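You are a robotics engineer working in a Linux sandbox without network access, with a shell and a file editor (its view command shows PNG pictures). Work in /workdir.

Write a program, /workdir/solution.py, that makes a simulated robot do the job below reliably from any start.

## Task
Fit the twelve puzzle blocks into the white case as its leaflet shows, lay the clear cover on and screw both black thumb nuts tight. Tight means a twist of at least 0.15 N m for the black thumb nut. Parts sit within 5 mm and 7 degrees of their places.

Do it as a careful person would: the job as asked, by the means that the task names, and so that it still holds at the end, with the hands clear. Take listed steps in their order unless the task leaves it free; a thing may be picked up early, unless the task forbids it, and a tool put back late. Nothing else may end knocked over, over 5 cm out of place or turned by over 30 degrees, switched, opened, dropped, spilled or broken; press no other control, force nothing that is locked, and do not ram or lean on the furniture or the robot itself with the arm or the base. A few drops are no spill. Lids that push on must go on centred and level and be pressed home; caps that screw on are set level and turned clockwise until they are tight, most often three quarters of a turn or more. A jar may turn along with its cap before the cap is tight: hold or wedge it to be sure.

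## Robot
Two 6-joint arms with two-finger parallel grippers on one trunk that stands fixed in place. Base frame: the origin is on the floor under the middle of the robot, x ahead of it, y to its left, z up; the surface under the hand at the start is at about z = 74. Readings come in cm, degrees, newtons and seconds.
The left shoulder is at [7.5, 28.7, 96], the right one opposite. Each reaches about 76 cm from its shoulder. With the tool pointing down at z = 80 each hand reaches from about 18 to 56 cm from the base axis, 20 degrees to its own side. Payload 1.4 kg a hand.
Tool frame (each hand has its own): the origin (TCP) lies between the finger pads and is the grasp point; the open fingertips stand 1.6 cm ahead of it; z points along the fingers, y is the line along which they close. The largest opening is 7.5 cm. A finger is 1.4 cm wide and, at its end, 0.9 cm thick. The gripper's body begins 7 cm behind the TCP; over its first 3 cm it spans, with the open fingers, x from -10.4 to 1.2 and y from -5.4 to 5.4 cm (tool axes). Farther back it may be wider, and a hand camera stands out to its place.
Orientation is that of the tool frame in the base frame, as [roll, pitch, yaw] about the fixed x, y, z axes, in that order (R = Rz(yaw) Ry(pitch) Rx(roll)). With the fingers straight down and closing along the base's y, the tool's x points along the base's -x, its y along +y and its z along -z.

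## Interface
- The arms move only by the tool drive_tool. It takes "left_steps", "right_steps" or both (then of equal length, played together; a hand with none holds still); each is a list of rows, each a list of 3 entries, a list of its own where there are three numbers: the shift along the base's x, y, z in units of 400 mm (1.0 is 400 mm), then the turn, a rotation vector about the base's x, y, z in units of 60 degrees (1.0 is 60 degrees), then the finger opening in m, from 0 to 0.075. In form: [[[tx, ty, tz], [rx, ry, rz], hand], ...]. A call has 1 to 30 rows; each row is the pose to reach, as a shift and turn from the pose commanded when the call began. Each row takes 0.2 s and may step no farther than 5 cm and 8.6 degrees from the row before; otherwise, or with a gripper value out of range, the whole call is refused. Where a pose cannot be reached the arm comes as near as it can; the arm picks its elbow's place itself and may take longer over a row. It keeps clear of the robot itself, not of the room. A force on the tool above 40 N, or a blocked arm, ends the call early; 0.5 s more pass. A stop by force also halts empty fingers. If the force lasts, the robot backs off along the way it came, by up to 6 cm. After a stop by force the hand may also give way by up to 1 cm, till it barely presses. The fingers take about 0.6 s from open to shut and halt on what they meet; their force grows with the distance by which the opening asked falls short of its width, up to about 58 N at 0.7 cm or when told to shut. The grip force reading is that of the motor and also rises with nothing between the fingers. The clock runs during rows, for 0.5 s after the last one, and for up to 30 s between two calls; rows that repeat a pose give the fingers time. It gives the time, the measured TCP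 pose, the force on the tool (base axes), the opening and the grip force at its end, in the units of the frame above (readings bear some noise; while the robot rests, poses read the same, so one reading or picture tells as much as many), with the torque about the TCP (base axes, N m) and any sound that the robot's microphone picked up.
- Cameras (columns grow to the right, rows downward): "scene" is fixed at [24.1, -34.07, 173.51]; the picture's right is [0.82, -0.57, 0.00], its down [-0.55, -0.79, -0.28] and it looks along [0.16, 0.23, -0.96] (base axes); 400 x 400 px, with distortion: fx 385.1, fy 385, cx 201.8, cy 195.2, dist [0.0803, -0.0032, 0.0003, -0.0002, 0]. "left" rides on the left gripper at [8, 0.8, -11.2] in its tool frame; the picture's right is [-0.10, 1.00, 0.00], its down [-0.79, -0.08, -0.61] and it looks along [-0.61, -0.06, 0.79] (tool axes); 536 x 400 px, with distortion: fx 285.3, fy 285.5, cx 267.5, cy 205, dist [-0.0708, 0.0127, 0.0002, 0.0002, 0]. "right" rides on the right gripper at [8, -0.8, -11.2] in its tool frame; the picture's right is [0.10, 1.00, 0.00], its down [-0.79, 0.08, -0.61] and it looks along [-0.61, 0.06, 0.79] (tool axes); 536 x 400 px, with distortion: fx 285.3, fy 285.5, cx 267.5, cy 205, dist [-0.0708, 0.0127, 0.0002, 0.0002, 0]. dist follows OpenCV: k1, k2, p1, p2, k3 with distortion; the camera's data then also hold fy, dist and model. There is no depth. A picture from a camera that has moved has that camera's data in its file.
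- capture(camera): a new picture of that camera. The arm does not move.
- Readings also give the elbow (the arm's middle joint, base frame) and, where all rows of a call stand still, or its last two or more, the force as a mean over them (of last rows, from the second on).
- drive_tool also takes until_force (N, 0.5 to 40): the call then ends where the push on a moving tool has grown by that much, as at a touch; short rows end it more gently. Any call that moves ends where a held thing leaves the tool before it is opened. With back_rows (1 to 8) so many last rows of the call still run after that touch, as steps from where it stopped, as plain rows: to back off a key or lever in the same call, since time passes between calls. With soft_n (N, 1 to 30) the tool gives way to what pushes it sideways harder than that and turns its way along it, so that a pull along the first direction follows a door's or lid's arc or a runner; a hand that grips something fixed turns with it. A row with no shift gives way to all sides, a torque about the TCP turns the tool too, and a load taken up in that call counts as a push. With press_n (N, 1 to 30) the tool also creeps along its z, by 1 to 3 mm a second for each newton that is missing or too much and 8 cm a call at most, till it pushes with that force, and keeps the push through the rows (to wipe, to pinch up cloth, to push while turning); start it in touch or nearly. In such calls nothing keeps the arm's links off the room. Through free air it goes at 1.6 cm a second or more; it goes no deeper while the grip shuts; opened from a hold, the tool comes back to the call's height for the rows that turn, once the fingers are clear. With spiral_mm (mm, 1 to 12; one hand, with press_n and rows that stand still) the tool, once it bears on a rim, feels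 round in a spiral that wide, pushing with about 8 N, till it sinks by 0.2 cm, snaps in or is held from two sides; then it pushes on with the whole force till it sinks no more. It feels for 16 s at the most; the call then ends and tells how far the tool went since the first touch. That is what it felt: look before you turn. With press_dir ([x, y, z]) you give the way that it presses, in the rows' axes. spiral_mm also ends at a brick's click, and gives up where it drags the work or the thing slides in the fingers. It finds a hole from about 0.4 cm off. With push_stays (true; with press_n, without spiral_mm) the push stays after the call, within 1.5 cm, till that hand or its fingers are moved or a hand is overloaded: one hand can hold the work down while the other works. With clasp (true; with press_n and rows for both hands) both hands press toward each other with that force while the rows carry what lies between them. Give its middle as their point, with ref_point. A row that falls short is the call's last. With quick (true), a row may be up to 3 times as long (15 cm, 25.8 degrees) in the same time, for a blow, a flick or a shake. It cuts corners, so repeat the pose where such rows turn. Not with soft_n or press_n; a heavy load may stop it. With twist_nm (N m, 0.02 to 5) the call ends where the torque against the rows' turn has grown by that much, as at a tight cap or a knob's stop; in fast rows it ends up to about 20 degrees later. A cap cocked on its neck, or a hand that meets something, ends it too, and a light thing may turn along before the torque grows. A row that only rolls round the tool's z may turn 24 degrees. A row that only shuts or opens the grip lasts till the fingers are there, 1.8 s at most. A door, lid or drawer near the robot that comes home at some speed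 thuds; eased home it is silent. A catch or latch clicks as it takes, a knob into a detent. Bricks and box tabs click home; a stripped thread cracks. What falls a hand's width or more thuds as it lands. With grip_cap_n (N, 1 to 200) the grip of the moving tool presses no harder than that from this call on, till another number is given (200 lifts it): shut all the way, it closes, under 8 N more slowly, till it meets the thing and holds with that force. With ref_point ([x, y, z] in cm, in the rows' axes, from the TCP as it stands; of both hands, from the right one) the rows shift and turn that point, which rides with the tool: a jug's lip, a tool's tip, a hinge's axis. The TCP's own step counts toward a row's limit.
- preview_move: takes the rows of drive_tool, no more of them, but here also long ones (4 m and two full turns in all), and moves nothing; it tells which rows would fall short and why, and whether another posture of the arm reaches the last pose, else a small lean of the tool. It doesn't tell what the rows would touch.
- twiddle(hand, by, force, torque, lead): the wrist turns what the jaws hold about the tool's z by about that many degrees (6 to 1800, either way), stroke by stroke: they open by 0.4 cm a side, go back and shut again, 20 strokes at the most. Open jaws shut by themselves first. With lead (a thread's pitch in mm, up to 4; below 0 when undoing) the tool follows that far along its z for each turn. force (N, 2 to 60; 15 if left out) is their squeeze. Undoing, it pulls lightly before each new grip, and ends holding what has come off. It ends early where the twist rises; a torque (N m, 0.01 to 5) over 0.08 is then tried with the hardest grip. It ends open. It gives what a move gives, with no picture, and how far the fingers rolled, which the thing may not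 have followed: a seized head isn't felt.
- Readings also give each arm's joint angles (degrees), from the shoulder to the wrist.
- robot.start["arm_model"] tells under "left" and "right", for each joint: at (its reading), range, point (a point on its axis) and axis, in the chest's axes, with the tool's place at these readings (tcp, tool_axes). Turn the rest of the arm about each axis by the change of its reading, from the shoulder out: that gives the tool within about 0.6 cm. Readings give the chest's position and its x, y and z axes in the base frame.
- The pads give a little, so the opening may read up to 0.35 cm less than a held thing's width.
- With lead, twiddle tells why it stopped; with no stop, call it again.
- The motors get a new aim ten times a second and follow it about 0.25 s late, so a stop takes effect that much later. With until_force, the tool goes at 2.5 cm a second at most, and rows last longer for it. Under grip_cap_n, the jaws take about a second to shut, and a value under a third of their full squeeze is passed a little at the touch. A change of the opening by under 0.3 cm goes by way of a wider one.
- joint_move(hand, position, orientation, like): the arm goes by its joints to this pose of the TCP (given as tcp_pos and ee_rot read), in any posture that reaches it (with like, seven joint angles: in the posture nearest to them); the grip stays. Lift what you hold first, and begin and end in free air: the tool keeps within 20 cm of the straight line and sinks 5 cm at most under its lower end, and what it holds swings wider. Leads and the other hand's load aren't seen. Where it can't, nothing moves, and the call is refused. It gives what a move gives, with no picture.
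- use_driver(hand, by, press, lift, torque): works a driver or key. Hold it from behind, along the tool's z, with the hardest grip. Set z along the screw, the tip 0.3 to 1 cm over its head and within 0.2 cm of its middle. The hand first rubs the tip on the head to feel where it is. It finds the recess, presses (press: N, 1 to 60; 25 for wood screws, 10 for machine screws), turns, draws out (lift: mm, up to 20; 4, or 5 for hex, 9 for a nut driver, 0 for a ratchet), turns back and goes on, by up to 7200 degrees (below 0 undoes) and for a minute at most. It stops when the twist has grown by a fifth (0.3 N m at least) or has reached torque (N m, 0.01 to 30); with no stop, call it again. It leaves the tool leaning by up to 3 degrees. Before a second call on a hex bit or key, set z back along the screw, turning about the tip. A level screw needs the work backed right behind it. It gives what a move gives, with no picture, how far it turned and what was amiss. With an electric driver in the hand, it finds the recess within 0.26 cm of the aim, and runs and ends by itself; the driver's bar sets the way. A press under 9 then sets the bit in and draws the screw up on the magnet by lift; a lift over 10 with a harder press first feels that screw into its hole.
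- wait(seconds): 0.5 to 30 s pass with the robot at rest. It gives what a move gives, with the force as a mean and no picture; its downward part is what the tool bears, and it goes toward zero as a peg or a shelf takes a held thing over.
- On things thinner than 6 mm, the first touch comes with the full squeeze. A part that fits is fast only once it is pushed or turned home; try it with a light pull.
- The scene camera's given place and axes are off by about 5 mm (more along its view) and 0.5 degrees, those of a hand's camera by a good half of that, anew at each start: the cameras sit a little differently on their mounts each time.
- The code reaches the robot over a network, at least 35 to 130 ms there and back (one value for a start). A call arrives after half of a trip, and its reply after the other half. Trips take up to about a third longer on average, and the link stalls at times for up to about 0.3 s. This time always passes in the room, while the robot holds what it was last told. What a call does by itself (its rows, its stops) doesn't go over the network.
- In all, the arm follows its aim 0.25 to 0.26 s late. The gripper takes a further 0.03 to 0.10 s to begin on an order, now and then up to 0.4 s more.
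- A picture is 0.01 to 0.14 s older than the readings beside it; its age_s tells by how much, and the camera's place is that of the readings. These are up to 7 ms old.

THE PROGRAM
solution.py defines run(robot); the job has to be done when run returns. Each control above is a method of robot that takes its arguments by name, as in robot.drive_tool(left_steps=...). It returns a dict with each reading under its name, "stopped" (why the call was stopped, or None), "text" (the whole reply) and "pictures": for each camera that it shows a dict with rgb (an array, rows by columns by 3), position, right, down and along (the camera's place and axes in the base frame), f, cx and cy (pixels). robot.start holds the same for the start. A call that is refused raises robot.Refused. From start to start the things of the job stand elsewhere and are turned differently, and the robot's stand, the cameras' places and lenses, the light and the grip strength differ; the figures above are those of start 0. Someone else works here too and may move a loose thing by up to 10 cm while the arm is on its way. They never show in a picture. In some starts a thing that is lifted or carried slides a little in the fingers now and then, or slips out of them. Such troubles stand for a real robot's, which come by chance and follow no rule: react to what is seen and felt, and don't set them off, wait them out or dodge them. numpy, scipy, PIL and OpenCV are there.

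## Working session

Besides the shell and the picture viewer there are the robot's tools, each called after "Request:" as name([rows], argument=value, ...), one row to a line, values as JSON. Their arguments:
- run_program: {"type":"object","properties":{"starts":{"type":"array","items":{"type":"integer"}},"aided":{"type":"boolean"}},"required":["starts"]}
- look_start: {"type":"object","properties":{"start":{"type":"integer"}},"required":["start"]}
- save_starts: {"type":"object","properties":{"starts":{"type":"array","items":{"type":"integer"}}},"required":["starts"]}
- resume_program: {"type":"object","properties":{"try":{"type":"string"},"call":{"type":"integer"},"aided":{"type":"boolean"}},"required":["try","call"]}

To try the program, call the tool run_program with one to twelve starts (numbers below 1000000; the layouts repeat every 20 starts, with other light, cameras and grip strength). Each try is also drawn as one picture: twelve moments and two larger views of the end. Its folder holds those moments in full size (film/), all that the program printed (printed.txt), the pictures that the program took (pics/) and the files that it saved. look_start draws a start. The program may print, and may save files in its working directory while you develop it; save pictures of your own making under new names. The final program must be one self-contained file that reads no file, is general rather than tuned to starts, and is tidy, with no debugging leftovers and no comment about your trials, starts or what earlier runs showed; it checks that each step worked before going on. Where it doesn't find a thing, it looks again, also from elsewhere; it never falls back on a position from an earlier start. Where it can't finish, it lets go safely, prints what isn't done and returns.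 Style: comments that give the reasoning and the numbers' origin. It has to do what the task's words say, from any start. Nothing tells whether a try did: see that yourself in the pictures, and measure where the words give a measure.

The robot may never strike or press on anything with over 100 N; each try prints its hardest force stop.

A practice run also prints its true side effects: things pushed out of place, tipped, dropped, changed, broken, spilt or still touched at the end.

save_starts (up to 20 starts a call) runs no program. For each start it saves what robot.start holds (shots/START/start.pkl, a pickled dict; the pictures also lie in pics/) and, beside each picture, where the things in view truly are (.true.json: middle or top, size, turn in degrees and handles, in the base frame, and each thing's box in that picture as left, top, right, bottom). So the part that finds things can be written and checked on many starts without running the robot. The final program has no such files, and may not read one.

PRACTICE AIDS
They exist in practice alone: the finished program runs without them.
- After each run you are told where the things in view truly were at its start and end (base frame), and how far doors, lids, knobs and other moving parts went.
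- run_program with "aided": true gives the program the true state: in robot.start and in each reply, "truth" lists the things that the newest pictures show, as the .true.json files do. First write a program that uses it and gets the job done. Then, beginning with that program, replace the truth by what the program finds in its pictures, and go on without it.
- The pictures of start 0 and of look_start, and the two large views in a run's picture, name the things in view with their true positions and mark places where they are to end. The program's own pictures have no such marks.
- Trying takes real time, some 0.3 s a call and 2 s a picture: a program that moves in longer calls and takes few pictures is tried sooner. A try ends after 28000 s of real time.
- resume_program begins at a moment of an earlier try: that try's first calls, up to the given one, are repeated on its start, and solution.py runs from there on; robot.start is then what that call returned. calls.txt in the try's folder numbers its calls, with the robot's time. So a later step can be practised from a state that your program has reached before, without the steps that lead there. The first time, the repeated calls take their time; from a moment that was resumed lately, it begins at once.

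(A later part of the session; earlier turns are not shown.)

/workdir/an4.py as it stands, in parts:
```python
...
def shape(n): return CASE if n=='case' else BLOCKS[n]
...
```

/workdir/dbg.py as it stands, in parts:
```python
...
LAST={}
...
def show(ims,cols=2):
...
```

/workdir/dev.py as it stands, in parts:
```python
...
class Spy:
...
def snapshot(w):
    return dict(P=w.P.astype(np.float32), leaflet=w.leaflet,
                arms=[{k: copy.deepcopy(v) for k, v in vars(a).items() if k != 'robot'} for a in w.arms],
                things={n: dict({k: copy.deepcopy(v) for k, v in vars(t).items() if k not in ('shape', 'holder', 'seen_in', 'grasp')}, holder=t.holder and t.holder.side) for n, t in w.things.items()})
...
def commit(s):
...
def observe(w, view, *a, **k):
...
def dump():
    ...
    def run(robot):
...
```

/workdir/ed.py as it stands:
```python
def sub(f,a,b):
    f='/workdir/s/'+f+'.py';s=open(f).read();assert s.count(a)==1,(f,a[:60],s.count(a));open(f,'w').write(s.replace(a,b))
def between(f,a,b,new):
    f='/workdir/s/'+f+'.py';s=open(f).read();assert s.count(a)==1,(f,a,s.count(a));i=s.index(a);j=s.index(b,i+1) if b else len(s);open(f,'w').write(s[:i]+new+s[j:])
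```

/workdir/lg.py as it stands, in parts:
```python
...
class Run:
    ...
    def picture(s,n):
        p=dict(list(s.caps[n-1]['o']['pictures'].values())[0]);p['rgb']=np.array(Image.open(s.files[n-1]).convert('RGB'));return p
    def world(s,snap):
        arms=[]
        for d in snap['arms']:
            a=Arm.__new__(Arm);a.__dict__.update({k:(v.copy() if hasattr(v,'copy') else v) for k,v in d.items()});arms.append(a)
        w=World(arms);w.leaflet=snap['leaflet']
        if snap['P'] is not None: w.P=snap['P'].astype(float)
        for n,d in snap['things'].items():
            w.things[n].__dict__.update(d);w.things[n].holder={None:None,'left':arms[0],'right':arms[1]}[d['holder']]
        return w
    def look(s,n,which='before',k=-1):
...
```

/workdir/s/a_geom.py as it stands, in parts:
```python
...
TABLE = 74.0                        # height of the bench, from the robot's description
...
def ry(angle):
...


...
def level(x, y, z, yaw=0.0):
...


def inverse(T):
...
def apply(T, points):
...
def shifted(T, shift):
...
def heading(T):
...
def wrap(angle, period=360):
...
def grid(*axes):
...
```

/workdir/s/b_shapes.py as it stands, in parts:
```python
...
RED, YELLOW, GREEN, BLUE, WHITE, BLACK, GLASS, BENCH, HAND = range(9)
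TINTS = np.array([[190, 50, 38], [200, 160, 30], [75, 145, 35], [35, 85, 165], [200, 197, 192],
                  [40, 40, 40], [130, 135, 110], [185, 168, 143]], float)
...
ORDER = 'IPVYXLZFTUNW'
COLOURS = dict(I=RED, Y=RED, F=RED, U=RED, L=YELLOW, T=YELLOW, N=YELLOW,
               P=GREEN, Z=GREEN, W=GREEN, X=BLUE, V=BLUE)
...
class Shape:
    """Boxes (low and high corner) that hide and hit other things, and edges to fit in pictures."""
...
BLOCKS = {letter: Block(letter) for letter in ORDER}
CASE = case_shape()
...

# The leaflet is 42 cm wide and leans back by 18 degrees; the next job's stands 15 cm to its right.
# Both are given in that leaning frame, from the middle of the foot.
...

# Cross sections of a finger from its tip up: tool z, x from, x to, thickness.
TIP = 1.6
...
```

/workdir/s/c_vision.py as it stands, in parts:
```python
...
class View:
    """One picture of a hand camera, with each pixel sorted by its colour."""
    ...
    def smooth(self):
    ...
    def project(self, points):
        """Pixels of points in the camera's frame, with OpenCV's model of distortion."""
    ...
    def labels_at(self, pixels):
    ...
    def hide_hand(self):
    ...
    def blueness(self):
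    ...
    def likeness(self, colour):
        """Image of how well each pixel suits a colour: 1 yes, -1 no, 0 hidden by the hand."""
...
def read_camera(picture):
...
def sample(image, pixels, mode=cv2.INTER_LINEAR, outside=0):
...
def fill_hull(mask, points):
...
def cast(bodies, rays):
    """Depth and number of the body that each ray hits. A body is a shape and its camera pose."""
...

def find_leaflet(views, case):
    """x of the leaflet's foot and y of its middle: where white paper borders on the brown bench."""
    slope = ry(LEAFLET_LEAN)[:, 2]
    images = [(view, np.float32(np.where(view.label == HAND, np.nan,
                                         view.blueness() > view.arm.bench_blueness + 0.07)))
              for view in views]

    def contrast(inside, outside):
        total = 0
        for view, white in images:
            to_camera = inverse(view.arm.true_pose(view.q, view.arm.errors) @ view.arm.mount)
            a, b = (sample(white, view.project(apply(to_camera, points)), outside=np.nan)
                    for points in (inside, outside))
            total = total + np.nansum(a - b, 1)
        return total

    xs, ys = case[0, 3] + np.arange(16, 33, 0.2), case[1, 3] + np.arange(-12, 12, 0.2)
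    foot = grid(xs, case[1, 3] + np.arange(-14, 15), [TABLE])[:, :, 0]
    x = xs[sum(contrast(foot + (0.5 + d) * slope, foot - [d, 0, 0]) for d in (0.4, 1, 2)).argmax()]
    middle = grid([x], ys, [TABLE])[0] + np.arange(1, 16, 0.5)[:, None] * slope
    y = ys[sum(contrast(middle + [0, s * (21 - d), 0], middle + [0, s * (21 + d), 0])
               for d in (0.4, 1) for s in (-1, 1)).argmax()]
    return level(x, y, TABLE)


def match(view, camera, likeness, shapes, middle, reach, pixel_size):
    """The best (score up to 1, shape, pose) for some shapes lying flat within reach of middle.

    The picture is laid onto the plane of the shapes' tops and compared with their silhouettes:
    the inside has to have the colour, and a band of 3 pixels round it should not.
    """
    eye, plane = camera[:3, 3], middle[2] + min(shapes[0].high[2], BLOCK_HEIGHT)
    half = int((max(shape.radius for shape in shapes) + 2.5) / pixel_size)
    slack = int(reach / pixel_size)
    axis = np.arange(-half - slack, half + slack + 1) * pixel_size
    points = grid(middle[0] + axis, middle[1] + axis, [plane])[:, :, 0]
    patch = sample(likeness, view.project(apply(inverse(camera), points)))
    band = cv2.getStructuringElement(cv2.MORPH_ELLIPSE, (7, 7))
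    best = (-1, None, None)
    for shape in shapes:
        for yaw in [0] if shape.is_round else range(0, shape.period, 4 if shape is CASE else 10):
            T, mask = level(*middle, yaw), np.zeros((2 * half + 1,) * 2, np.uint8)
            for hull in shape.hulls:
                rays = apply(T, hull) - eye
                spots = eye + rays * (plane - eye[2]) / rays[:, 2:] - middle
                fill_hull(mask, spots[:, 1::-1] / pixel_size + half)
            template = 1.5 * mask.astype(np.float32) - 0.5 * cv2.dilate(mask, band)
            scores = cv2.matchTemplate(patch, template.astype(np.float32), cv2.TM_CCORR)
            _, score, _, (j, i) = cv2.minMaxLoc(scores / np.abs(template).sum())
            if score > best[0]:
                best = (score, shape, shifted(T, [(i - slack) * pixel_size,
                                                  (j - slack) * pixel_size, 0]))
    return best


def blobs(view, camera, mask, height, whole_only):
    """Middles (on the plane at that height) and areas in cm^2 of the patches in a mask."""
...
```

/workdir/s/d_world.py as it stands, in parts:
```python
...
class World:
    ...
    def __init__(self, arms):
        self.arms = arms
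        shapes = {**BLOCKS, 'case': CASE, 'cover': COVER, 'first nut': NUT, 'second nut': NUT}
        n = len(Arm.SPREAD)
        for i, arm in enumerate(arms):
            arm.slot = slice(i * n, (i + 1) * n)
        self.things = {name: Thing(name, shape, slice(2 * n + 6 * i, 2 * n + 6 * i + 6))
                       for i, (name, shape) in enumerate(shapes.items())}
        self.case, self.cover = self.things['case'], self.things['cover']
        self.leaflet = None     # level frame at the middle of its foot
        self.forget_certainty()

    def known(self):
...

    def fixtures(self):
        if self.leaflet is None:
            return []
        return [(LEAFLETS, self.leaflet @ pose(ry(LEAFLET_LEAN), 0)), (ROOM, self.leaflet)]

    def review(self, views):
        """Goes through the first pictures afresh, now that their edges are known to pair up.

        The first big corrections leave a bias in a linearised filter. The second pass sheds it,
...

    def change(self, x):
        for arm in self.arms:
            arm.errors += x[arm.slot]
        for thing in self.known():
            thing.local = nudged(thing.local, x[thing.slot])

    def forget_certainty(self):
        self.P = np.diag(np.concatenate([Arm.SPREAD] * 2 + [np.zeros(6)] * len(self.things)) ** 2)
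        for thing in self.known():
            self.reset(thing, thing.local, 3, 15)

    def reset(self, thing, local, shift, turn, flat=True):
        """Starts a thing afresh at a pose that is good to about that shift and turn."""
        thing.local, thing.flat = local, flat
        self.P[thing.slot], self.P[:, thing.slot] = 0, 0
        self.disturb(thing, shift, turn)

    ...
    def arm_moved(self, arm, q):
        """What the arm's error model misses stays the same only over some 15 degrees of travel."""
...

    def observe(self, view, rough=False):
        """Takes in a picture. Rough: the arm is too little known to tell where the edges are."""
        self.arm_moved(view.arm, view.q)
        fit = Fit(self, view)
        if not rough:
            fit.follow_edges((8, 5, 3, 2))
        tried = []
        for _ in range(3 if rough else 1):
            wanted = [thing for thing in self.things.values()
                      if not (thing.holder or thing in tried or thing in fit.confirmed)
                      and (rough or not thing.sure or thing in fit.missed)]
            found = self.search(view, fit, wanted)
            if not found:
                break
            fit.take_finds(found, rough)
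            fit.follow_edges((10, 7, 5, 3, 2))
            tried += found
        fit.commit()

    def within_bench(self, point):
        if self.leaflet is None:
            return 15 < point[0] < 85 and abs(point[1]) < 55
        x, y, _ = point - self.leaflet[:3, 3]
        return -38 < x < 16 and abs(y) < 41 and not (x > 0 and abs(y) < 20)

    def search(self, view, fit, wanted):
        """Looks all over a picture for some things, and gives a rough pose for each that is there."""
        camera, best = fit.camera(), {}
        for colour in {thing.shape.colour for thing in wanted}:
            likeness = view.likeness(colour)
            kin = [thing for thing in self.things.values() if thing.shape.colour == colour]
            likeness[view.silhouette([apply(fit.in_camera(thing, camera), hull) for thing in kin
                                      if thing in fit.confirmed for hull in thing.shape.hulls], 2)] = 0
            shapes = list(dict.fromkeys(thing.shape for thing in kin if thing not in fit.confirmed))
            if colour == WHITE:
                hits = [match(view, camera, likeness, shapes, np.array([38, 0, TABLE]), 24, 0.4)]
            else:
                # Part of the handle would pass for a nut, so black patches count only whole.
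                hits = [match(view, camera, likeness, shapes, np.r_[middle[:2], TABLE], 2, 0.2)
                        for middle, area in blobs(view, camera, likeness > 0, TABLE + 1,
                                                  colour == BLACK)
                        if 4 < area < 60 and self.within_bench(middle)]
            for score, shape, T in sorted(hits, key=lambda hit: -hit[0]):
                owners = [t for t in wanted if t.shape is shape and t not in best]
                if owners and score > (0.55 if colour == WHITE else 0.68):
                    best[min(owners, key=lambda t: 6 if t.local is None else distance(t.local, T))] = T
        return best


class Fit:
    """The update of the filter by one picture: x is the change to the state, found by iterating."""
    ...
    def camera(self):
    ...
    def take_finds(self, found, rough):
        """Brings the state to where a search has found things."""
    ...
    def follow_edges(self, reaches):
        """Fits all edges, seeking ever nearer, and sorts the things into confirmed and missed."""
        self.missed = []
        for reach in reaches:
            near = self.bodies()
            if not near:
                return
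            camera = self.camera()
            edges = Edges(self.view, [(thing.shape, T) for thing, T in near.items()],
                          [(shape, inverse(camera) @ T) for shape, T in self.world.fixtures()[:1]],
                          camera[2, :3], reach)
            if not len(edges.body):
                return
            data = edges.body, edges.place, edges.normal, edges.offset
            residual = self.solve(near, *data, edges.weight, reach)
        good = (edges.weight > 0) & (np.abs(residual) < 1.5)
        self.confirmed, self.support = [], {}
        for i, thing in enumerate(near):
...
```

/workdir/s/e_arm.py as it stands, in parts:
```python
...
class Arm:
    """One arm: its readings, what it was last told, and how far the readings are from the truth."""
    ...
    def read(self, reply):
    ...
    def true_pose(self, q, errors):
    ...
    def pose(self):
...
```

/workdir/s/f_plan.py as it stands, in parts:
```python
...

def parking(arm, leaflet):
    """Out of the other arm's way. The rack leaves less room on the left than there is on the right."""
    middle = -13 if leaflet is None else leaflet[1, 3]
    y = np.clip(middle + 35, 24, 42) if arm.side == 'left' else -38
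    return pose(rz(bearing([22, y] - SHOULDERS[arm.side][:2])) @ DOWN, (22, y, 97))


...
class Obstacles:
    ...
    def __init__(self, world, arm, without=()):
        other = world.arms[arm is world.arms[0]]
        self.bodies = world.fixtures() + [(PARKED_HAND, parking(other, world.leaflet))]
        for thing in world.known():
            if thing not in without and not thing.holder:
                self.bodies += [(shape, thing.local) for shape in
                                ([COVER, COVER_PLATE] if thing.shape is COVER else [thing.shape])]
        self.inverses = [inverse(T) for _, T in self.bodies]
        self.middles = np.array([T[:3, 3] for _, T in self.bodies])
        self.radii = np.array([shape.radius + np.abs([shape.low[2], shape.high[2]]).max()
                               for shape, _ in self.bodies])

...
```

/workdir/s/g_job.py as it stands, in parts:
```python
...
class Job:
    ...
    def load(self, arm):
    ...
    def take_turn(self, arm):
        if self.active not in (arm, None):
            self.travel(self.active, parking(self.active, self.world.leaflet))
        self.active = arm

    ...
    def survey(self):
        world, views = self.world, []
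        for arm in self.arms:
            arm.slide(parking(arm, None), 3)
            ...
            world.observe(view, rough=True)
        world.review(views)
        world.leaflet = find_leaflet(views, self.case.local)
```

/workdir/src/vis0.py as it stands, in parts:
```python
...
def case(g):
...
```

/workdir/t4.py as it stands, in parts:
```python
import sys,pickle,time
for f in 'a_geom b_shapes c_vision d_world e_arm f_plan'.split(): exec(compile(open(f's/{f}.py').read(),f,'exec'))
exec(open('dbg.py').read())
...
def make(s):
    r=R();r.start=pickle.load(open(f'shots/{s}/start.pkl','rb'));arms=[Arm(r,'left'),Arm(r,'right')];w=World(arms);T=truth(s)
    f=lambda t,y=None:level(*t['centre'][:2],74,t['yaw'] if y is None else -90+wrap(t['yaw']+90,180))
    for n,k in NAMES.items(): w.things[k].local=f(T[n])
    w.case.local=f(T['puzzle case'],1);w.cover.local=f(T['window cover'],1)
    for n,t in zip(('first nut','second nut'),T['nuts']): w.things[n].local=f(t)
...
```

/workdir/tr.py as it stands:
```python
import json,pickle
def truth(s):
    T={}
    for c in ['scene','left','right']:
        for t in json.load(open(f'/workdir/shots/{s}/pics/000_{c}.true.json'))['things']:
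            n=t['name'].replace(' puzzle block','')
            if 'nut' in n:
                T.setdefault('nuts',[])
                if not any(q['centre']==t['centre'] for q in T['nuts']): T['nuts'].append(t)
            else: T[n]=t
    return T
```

View /workdir/v/a.png

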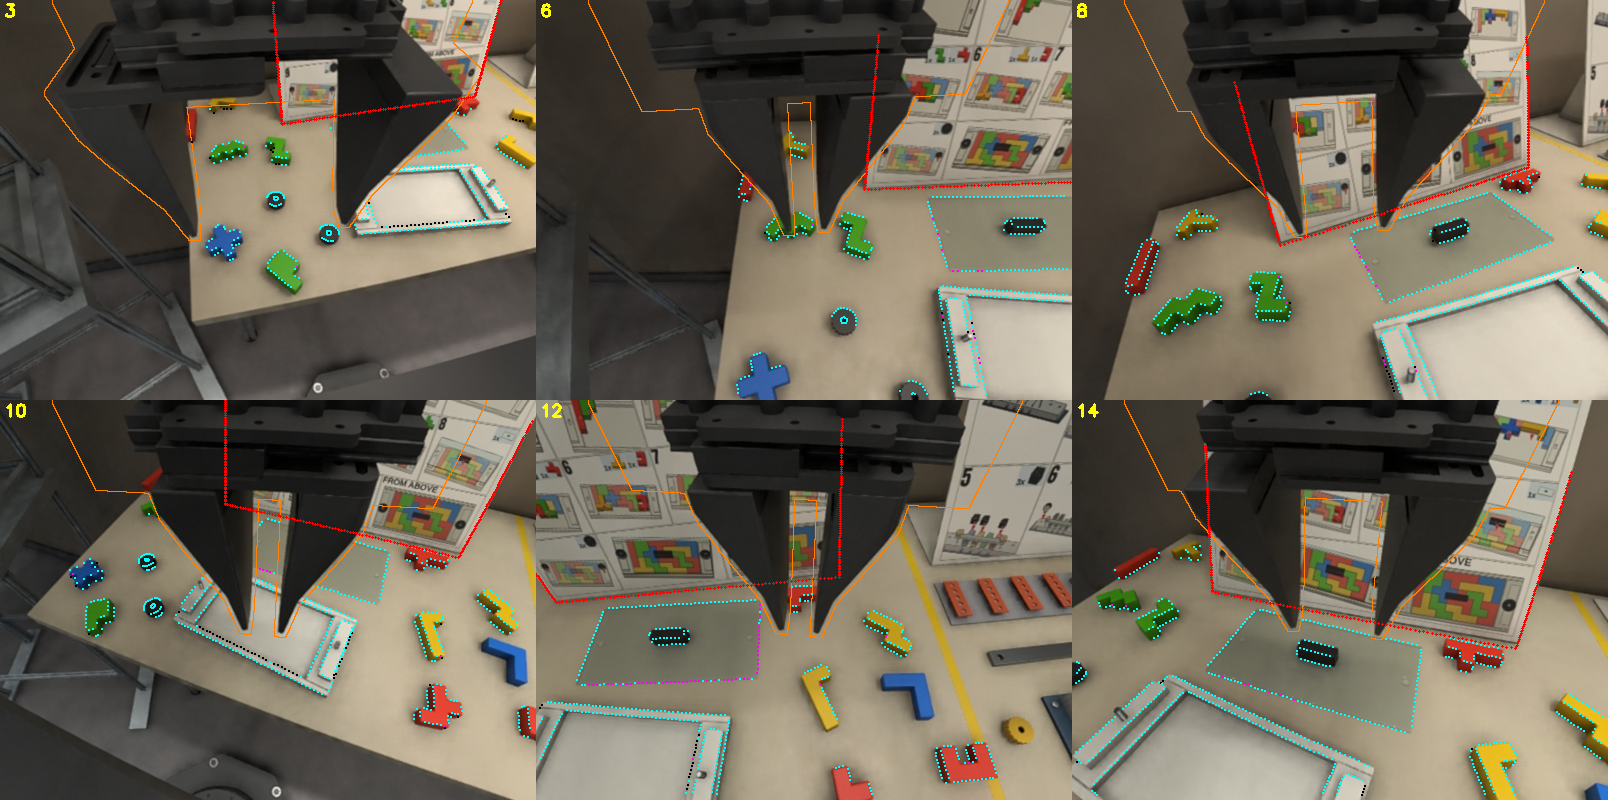

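```bash
cd /workdir; cat > t7.py <<'EOF'
from lg import *
r=Run('007_7');w,v,e=r.look(12,'before',0)
f=Fit(w,v);cam=f.camera();lk=v.likeness(BLUE)
for m,a in blobs(v,cam,lk>0,75,False):
    print(m,a,[(n,match(v,cam,lk,[BLOCKS[n]],np.r_[m[:2],74],2,.2)[0]) for n in 'VX'])
print(w.search(v,f,[w.things['V']]).values())
print(BLOCKS['V'].boxes,BLOCKS['V'].period)
t=time.time() if 0 else 0
import cProfile,pstats
w,v,e=r.look(12,'before',0);cProfile.run('w.observe(v,True)','/tmp/p');pstats.Stats('/tmp/p').sort_stats('cumtime').print_stats(14);print(LAST)
EOF
OMP_NUM_THREADS=1 python3 t7.py | cut -c1-150 | grep -v '^$'
```

```text
[ 41.09 -33.37  75.  ] 12.9008618662362 [('V', 0.6368061309030655), ('X', 0.33688489819004525)]
[65.19  0.52 75.  ] 1.955355198530894 [('V', -0.36710173955382436), ('X', -0.3913645327669903)]
[65.93 -5.84 75.  ] 2.137814933364209 [('V', -0.17303672533356743), ('X', -0.3317084819855532)]
[ 67.04 -24.02  75.  ] 3.5084989826343866 [('V', 0.047739936259411364), ('X', 0.017823827292110874)]
dict_values([])
[[[-2.33  0.88  0.22]
  [ 2.33  2.33  1.8 ]]
 [[ 0.88 -2.33  0.22]
  [ 2.33  2.33  1.8 ]]] 360
Mon Dec 21 08:28:51 2026    /tmp/p
         187014 function calls in 2.872 seconds
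   Ordered by: cumulative time
   List reduced from 276 to 14 due to restriction <14>
   ncalls  tottime  percall  cumtime  percall filename:lineno(function)
        1    0.000    0.000    2.872    2.872 {built-in method builtins.exec}
        1    0.000    0.000    2.872    2.872 <string>:1(<module>)
        1    0.001    0.001    2.872    2.872 /workdir/s/d_world.py:97(observe)
        2    0.003    0.002    2.635    1.318 /workdir/s/d_world.py:122(search)
       47    0.269    0.006    2.494    0.053 /workdir/s/c_vision.py:309(match)
     2936    1.672    0.001    1.672    0.001 {matchTemplate}
        1    0.000    0.000    0.189    0.189 /workdir/s/d_world.py:241(follow_edges)
     7108    0.036    0.000    0.160    0.000 /workdir/s/c_vision.py:97(fill_hull)
        9    0.037    0.004    0.149    0.017 /workdir/s/d_world.py:176(solve)
     4337    0.100    0.000    0.100    0.000 {method 'reduce' of 'numpy.ufunc' objects}
     2940    0.006    0.000    0.092    0.000 /workdir/s/a_geom.py:44(level)
     2957    0.090    0.000    0.090    0.000 {dilate}
       11    0.020    0.002    0.089    0.008 /workdir/s/c_vision.py:73(likeness)
     7171    0.079    0.000    0.079    0.000 /workdir/s/a_geom.py:52(apply)
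{'txt': 'Y:100/10 L:94/19 F:100/11 U:97/46 N:96/32 ca:99/172 co:100/93'}
```

```bash
cd /workdir; cat > t7.py <<'EOF'
from lg import *
r=Run('007_7');w,v,e=r.look(12,'before',0)
f=Fit(w,v);cam=f.camera()
for c in range(4):
  lk=v.likeness(c)
  for m,a in blobs(v,cam,lk>0,75,False):
    if a>6: print(c,m,round(a,1),[(n,round(x[0],2),x[2][:2,3],heading(x[2])) for n in ORDER if COLOURS[n]==c for x in [match(v,cam,lk,[BLOCKS[n]],np.r_[m[:2],74],3,.2)] if x[0]>.5])
lk=v.likeness(BLUE);im=v.rgb.copy();im[lk>0]=255;show([cv2.resize(x[::-1,::-1][230:380,280:450],None,fx=3,fy=3) for x in (v.rgb,im)])
EOF
OMP_NUM_THREADS=1 python3 t7.py | cut -c1-250 | grep -v '^$'
```

```text
0 [ 32.88 -25.12  75.  ] 6.0 []
0 [ 33.5  -36.67  75.  ] 12.8 [('Y', 0.56, array([ 33.5 , -37.27]), np.float64(80.0)), ('F', 0.58, array([ 33.7 , -37.07]), np.float64(119.99999999999999)), ('U', 0.76, array([ 33.7 , -36.67]), np.float64(170.0))]
0 [ 52.42 -43.    75.  ] 10.7 []
0 [ 52.36 -48.06  75.  ] 10.7 []
0 [ 54.74 -22.09  75.  ] 10.1 []
0 [ 52.37 -53.12  75.  ] 10.6 []
0 [ 52.46 -58.19  75.  ] 10.4 []
0 [78.91  5.46 75.  ] 6.7 []
1 [ 46.34 -38.76  75.  ] 29.9 []
1 [ 41.57 -23.3   75.  ] 13.9 [('L', 0.87, array([ 41.37, -23.9 ]), np.float64(20.0)), ('T', 0.58, array([ 41.77, -22.9 ]), np.float64(110.0)), ('N', 0.62, array([ 41.77, -23.7 ]), np.float64(-160.00000000000003))]
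1 [ 48.37 -32.66  75.  ] 17.5 [('L', 0.66, array([ 48.37, -32.26]), np.float64(-130.0)), ('T', 0.63, array([ 49.37, -32.26]), np.float64(-40.00000000000002)), ('N', 0.83, array([ 48.37, -32.46]), np.float64(50.0))]
1 [63.52 -3.73 75.  ] 11.3 []
1 [ 63.63 -22.64  75.  ] 6.6 []
1 [79.89 13.66 75.  ] 6.9 []
3 [ 41.09 -33.37  75.  ] 12.9 [('V', 0.64, array([ 40.49, -32.57]), np.float64(-100.0))]
```

View /workdir/v/a.png

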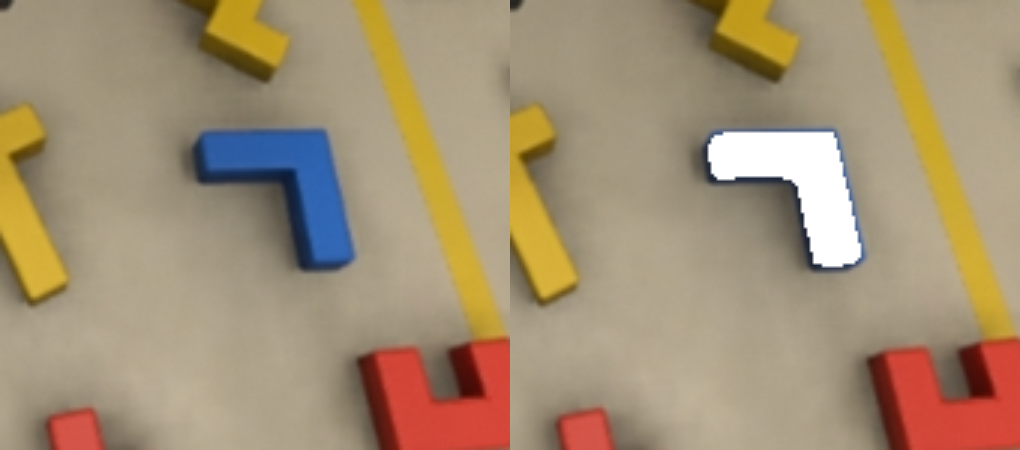

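```bash
cd /workdir; python3 - <<'EOF'
from ed import *
between('c_vision','        # Paint has a saturation','        self.tints = TINTS','''        # The limits of saturation are those of a pixel that is half paint and half bench; the bench
        # itself stays under 0.4 and yellowish, whatever the colour cast.
        hue, saturation, value = cv2.split(cv2.cvtColor(self.smooth() / 255, cv2.COLOR_RGB2HSV))
        hue = (hue + 30) % 360 - 30
        self.label = np.where(value < 0.3, BLACK, BENCH).astype(np.uint8)
        for colour, (low, high, least) in enumerate([(-15, 20, 0.52), (30, 62, 0.52),
                                                     (76, 130, 0.44), (195, 240, 0.33)]):
            self.label[(hue > low) & (hue < high) & (saturation > least)
                       & (saturation * value > 0.09)] = colour
''')
between('c_vision','    best = (-1, None, None)\n    for shape in shapes:','def blobs','''
    def place(shape, yaw):
        T, mask = level(*middle, yaw), np.zeros((2 * half + 1,) * 2, np.uint8)
        for hull in shape.hulls:
            rays = apply(T, hull) - eye
            spots = eye + rays * (plane - eye[2]) / rays[:, 2:] - middle
            fill_hull(mask, spots[:, 1::-1] / pixel_size + half)
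        template = np.float32(1.5 * mask - 0.5 * cv2.dilate(mask, band))
        scores = cv2.matchTemplate(patch, template / np.abs(template).sum(), cv2.TM_CCORR)
        _, score, _, (j, i) = cv2.minMaxLoc(scores)
        return score, shape, shifted(T, [(i - slack) * pixel_size, (j - slack) * pixel_size, 0])

    def best(tries):
        return max((place(*pair) for pair in tries), key=lambda hit: hit[0])

    def turned(shape):
        if shape.is_round:
            return place(shape, 0)
        step = 6 if shape is CASE else 18
        yaw = heading(best((shape, yaw) for yaw in range(0, shape.period, step))[2])
        return best((shape, yaw + step * k / 4) for k in range(-2, 3))

    return max(map(turned, shapes), key=lambda hit: hit[0])


''')
EOF
cat > t8.py <<'EOF'
from lg import *
from tr import truth
import time
NAMES=dict(straight='I',squat='P',branched='Y',corner='V',elbow='L',cross='X',forked='F',zigzag='Z',arch='U',hammer='T',stair='W',stepped='N')
for nm in sys.argv[1:]:
    r=Run(nm);t0=time.time();w,_,_=r.look(3,'before',0);views=[]
    for n in (3,9,4,10,5,11,6,12,7,13,8,14):
        e=[e for e in r.looks if e['n']==n][0];a=w.arms[e['side']=='right'];a.opening=e['opening'];v=View(r.picture(n),a);v.hide_hand();views.append(v)
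    for v in views: w.observe(v,True)
    T=truth(int(nm.split('_')[1])%20)
    def err():
        E=np.array([np.r_[w.things[k].local[:2,3]-T[n]['centre'][:2],wrap(heading(w.things[k].local)-T[n]['yaw'],90)] for n,k in NAMES.items() if w.things[k].local is not None]);return E.mean(0),E.std(0)
    e0=err();w.review(views)
    print(nm,[n for n,t in w.things.items() if t.local is None],*e0,*err(),find_leaflet(views,w.case.local)[:2,3],'%.0fs'%(time.time()-t0))
EOF
export OMP_NUM_THREADS=1; python3 t8.py 007_5 007_6 007_7 & python3 t8.py 007_8 007_9 007_19; wait
```

```text
007_5 [] [-0.34  0.54  0.52] [0.2  0.1  0.26] [-0.33  0.73  0.66] [0.27 0.13 0.27] [63.22 -3.25] 28s
007_6 [] [-0.67 -0.06 -0.54] [0.2  0.08 0.47] [-0.71 -0.25 -0.73] [0.3  0.13 0.45] [ 53.58 -11.37] 38s
007_7 [] [-0.62  0.18 -0.25] [0.2  0.08 0.29] [-0.68  0.02 -0.53] [0.34 0.13 0.27] [58.08 -7.22] 30s
007_8 [] [-0.43 -0.06 -0.44] [0.17 0.08 0.23] [-0.43 -0.32 -0.72] [0.29 0.12 0.22] [59.01  7.13] 34s
007_9 [] [-0.11  0.67  0.94] [0.43 0.19 0.27] [-0.09  1.04  1.38] [0.62 0.27 0.26] [54.52  0.78] 39s
007_19 ['I'] [-0.39  0.34  0.46] [0.1  0.05 0.19] [-0.2   0.31  0.63] [0.18 0.05 0.21] [ 64.12 -10.47] 37s
```

```bash
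cd /workdir; cat > t9.py <<'EOF'
from lg import *
ims=[]
for nm in sys.argv[1:]:
    r=Run(nm);we=r.world(r.log[-1]['after']);L=we.leaflet
    pts=grid(L[0,3]+np.arange(22,-42,-.2),L[1,3]+np.arange(50,-58,-.2),[74])[:,:,0];best=np.full(pts.shape[:2],1e9);out=np.zeros(pts.shape,np.uint8)
    for n in range(3,15):
        w,v,e=r.look(n,'after');cam=v.arm.true_pose(v.q,v.arm.errors)@v.arm.mount;P=apply(inverse(cam),pts);u=v.project(P)
        d=np.linalg.norm(P,axis=2)+1e9*((v.labels_at(u)==HAND)|(P[...,2]<3));k=d<best;best[k]=d[k];out[k]=sample(v.rgb,u)[k]
    out[110,::4]=255,0,0;out[::4,250]=255,0,0
    for y in (35.5,-35.5,21,-21): out[::6,int((50-y)*5)]=0,255,255
    for x in (-34,13.5): out[int((22-x)*5),::6]=0,255,255
    ims.append(out)
show(ims,3)
EOF
OMP_NUM_THREADS=1 python3 t9.py 007_5 007_6 007_7 007_8 007_9 007_19
```

```text
(no output)
```

View /workdir/v/a.png

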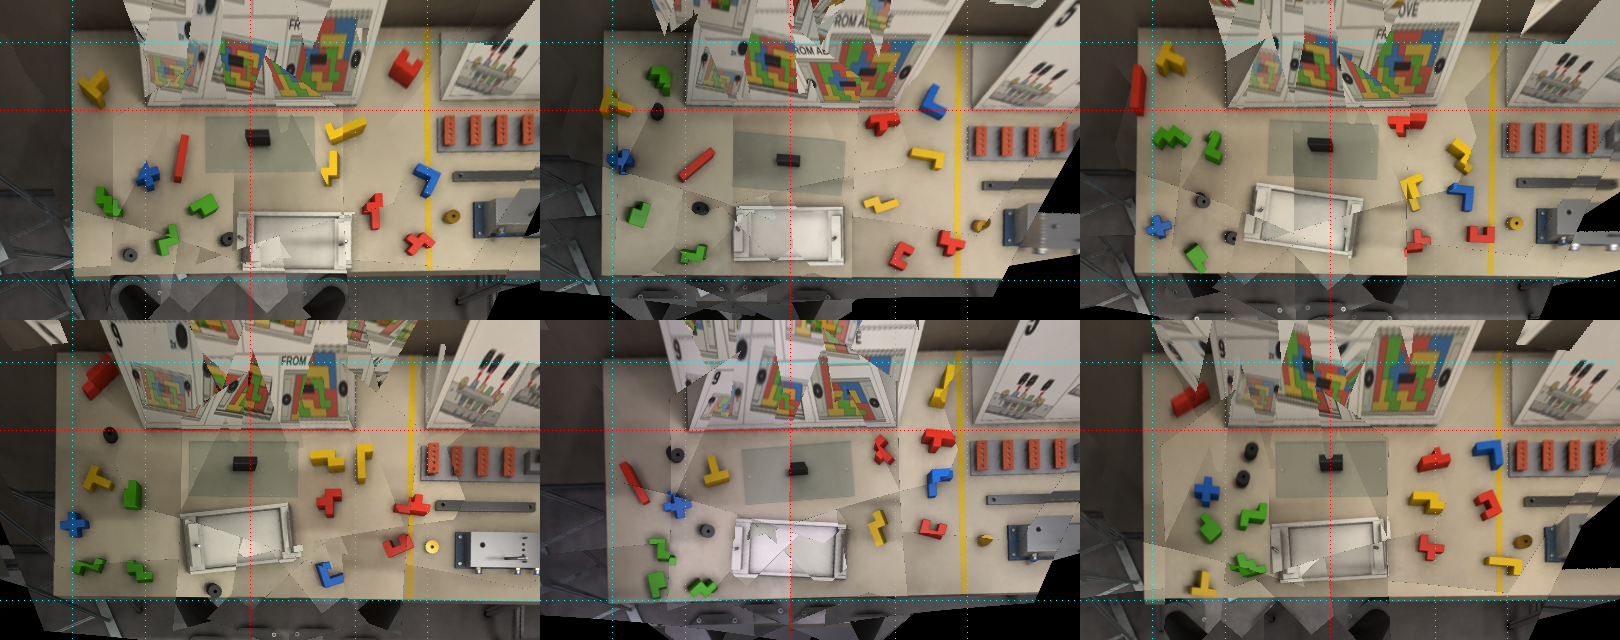

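```bash
cd /workdir; python3 - <<'EOF'
from ed import *
between('b_shapes','# The leaflet is 42 cm wide','# Cross sections','''# The leaflet is 42 cm wide and leans back by 18 degrees. It is given in that leaning frame, from
# the middle of its foot. Its left and right edges are taken to run on to the wall.
LEAFLET_LEAN = 18
LEAFLET = Shape(WHITE, [[[0, -21, 0], [14, 21, 36]]])
# The bench's frame has its origin level with that foot, 35.5 cm left of the yellow tape: midway
# between the tape and the bench's left edge. The next job's leaflet and parts lie beyond the tape.
TAPE_Y = -35.5
NEXT_LEAFLET = Shape(WHITE, [[[1, -90, 0], [14, -38, 45]]])
ROOM = Shape(BENCH, [[[16, -99, 0], [30, 99, 99]], [[-45, 47, -9], [30, 60, 99]],    # wall, rack
                     [[-35, -99, 0], [16, -38.3, 1.8]], [[-35, -99, 0], [16, -44, 8]]])

''')
between('c_vision','def find_leaflet','def match','''def find_bench(views, case):
    """The frames of the leaflet and of the bench, from the white paper and the yellow tape."""
    slope = ry(LEAFLET_LEAN)[:, 2]

    def contrast(mask_of, inside, outside):
        total = 0
        for view in views:
            to_camera = inverse(view.arm.true_pose(view.q, view.arm.errors) @ view.arm.mount)
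            mask = np.float32(np.where(view.label == HAND, np.nan, mask_of(view)))
            a, b = (sample(mask, view.project(apply(to_camera, np.hstack(points))), outside=np.nan)
                    for points in (inside, outside))
            total = total + np.nansum(a - b, 1)
        return total

    def white(view):
        return view.blueness() > view.arm.bench_blueness + 0.07

    xs, ys = case[0, 3] + np.arange(16, 33, 0.2), case[1, 3] + np.arange(-14, 14, 0.2)
    foot = grid(xs, case[1, 3] + np.arange(-14, 15), [TABLE])[:, :, 0]
    x = xs[contrast(white, [foot + (0.5 + d) * slope for d in (0.4, 1, 2)],
                    [foot - [d, 0, 0] for d in (0.4, 1, 2)]).argmax()]
    middle = grid([x], ys, [TABLE])[0] + np.arange(1, 16, 0.5)[:, None] * slope
    y = ys[contrast(white, [middle + [0, d, 0] for d in (20, 20.6, -20, -20.6)],
                    [middle + [0, d, 0] for d in (22, 21.4, -22, -21.4)]).argmax()]
    ys = y + np.arange(-8, 8, 0.2)
    tape = grid(x + np.arange(-32, 8, 0.5), ys + TAPE_Y, [TABLE])[:, :, 0].swapaxes(0, 1)
    middle = ys[contrast(lambda view: view.label == YELLOW, [tape + [0, d, 0] for d in (0.3, -0.3)],
                         [tape + [0, d, 0] for d in (1.3, -1.3)]).argmax()]
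    return level(x, y, TABLE), level(x, middle, TABLE)


''')
between('d_world','    def fixtures(self):','    def change(self','''    def fixtures(self):
        if self.bench is None:
            return []
        leaning = pose(ry(LEAFLET_LEAN), 0)
        return [(LEAFLET, self.leaflet @ leaning), (NEXT_LEAFLET, self.bench @ leaning),
                (ROOM, self.bench)]

''')
sub('d_world','''        self.leaflet = None     # level frame at the middle of its foot
        self.forget_certainty()
''','''        self.leaflet = self.bench = None
        self.P = np.diag(np.concatenate([Arm.SPREAD] * 2 + [np.zeros(6)] * len(shapes)) ** 2)
''')
between('d_world','    def forget_certainty(self):','    def reset(','')
between('d_world','    def within_bench','    def search','''    def within_bench(self, point):
        if self.bench is None:
            return 15 < point[0] < 85 and abs(point[1]) < 55
        x, y, _ = point - self.bench[:3, 3]
        return -38 < x < 17 and abs(y) < 40 and not (x > 1 and abs(point[1] - self.leaflet[1, 3]) < 20)

''')
sub('d_world','self.world.fixtures()[:1]','self.world.fixtures()[:2]')
between('d_world','    def observe(self','    def within_bench','''    def observe(self, view, rough=False):
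        """Takes in a picture. Rough: the arm is too little known to tell where the edges are."""
        self.arm_moved(view.arm, view.q)
        fit = Fit(self, view)
        if not rough:
            fit.follow_edges((8, 5, 3, 2))
            # When most things seem to have moved, it is the arm that is not where it was thought.
            loose = [thing for thing in fit.missed if thing.sure and not thing.holder]
            if len(loose) > len([thing for thing in fit.confirmed if not thing.holder]):
                fit, rough = Fit(self, view), True
        tried = []
        for _ in range(3 if rough else 1):
            wanted = [thing for thing in self.things.values()
                      if not (thing.holder or thing in tried or thing in fit.confirmed)
                      and (rough or not thing.sure or thing in fit.missed)]
            found = self.search(view, fit, wanted)
            if not found:
                break
            fit.take_finds(found, rough)
            fit.follow_edges((10, 7, 5, 3, 2))
            tried += found
        fit.commit()

''')
sub('f_plan','def parking(arm, leaflet):','def parking(arm, bench):')
sub('f_plan','''    middle = -13 if leaflet is None else leaflet[1, 3]
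    y = np.clip(middle + 35, 24, 42) if arm.side == 'left' else -38
''','''    y = -38 if arm.side == 'right' else 24 if bench is None else np.clip(bench[1, 3] + 35, 24, 42)
''')
sub('f_plan','parking(other, world.leaflet)','parking(other, world.bench)')
sub('g_job','parking(self.active, self.world.leaflet)','parking(self.active, self.world.bench)')
sub('g_job','''        world.review(views)
        world.leaflet = find_leaflet(views, self.case.local)
''','''        world.leaflet, world.bench = find_bench(views, self.case.local)
''')
s=open('dev.py').read().replace("leaflet=w.leaflet,","leaflet=w.leaflet, bench=w.bench,");open('dev.py','w').write(s)
s=open('lg.py').read().replace("w.leaflet=snap['leaflet']","w.leaflet=snap['leaflet'];w.bench=snap.get('bench')");open('lg.py','w').write(s)
s=open('t8.py').read().replace("e0=err();w.review(views)","e0=[]").replace("find_leaflet(views,w.case.local)[:2,3]","[x[:2,3] for x in find_bench(views,w.case.local)]");open('t8.py','w').write(s)
EOF
export OMP_NUM_THREADS=1; python3 t8.py 007_5 007_6 007_7 & python3 t8.py 007_8 007_9 007_19; wait
cat > t10.py <<'EOF'
from lg import *
from tr import truth
# bench frames of the 20 layouts from the scene camera: tape
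out={}
for s in range(20):
    st=pickle.load(open(f'shots/{s}/start.pkl','rb'));p=st['pictures']['scene'];cam=read_camera(p)
    class A: opening=7;side='left';told_mount=np.eye(4)
    v=View(p,A);T=truth(s);c=T['puzzle case']['centre']
    pts=grid(c[0]+np.arange(45,-15,-.25),c[1]+np.arange(48,-52,-.25),[74])[:,:,0];im=sample(v.rgb,v.project(apply(inverse(cam),pts)))
    ys=c[1]+np.arange(-48,-25,.2);tape=grid(c[0]+np.arange(-8,30,.5),ys,[74])[:,:,0].swapaxes(0,1)
    m=np.float32(v.rgb[...,1].astype(float)+v.rgb[...,0]-2.*v.rgb[...,2]);f=lambda d:sample(m,v.project(apply(inverse(cam),tape+[0,d,0])))
    y=ys[np.minimum(f(0)-f(1.5),f(0)-f(-1.5)).clip(-30,30).sum(1).argmax()]+35.5
    P=np.array([t['centre'] for n,t in T.items() if n!='nuts']+[t['centre'] for t in T['nuts']])
    print(s,'%.1f'%y,P[:,1].min()-y,P[:,1].max()-y,np.array(c[:2])-[0,y],np.array(T['window cover']['centre'][:2])-[0,y]);out[s]=y
pickle.dump(out,open('tape.pkl','wb'))
EOF
python3 t10.py | cut -c1-110
```

```text
007_5 [] [-0.34  0.54  0.52] [0.2  0.1  0.26] [array([63.2, -3.4]), array([63.2, -3.6])] 26s
007_6 [] [-0.67 -0.06 -0.54] [0.2  0.08 0.47] [array([ 53.63, -11.02]), array([53.63, -9.22])] 31s
007_7 [] [-0.62  0.18 -0.25] [0.2  0.08 0.29] [array([58.14, -6.89]), array([58.14, -4.09])] 27s
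007_8 [] [-0.43 -0.06 -0.44] [0.17 0.08 0.23] [array([59.02,  7.57]), array([59.02, 10.77])] 35s
007_9 [] [-0.11  0.67  0.94] [0.43 0.19 0.27] [array([54.31,  0.09]), array([54.31,  1.49])] 29s
007_19 ['I'] [-0.39  0.34  0.46] [0.1  0.05 0.19] [array([ 63.96, -10.43]), array([63.96, -8.63])] 26s
0 -5.3 -31.100000000000144 32.59999999999985 [42.4  2.3] [56.5 -0.7]
1 -4.6 -31.20000000000018 31.699999999999818 [38.  -0.3] [51.5 -1.4]
2 4.6 -30.60000000000018 32.19999999999982 [34.9 -0.1] [50.7  1.2]
3 5.5 -32.2000000000002 31.0999999999998 [40.  -1.7] [54.5 -5.4]
4 -3.8 -31.50000000000022 30.499999999999776 [41.6 -3.1] [55.2 -1.4]
5 -5.9 -32.10000000000028 31.699999999999722 [36.9 -7.1] [56.5 -0.1]
6 -7.1 -35.40000000000023 30.399999999999768 [29.5 -4.1] [43.5 -3.7]
7 -4.6 -32.300000000000146 35.09999999999985 [36.6  2.3] [50.7 -1.1]
8 11.9 -36.200000000000216 29.899999999999785 [37.6 -2.3] [51.5 -2.9]
9 -11.3 -19.000000000000025 41.299999999999976 [30.6 10.9] [45.9  9.4]
10 5.0 -34.300000000000196 31.699999999999807 [35.2 -1.3] [51.5 -1. ]
11 1.5 -32.40000000000021 31.999999999999787 [38.6 -2.3] [53.6 -1. ]
12 5.1 -33.00000000000019 32.199999999999804 [41.5 -1.1] [57.3  0.3]
13 10.3 -32.700000000000195 31.299999999999805 [41.5 -1.3] [56.5  0.5]
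14 5.8 -33.10000000000019 30.599999999999802 [37.2 -1.3] [52.6 -0.8]
15 4.9 -31.300000000000182 32.09999999999982 [42.9 -0.3] [57.6 -1.8]
16 5.2 -29.80000000000018 30.299999999999823 [40.   0.1] [55.6 -2.4]
17 10.5 -30.200000000000234 30.899999999999764 [40.6 -3.9] [56.  -1.3]
18 -0.2 -31.00000000000018 30.79999999999982 [34.1 -0.3] [49.  -0.6]
19 -7.8 -36.60000000000022 24.499999999999776 [39.9 -3.3] [56.3 -3.3]
```

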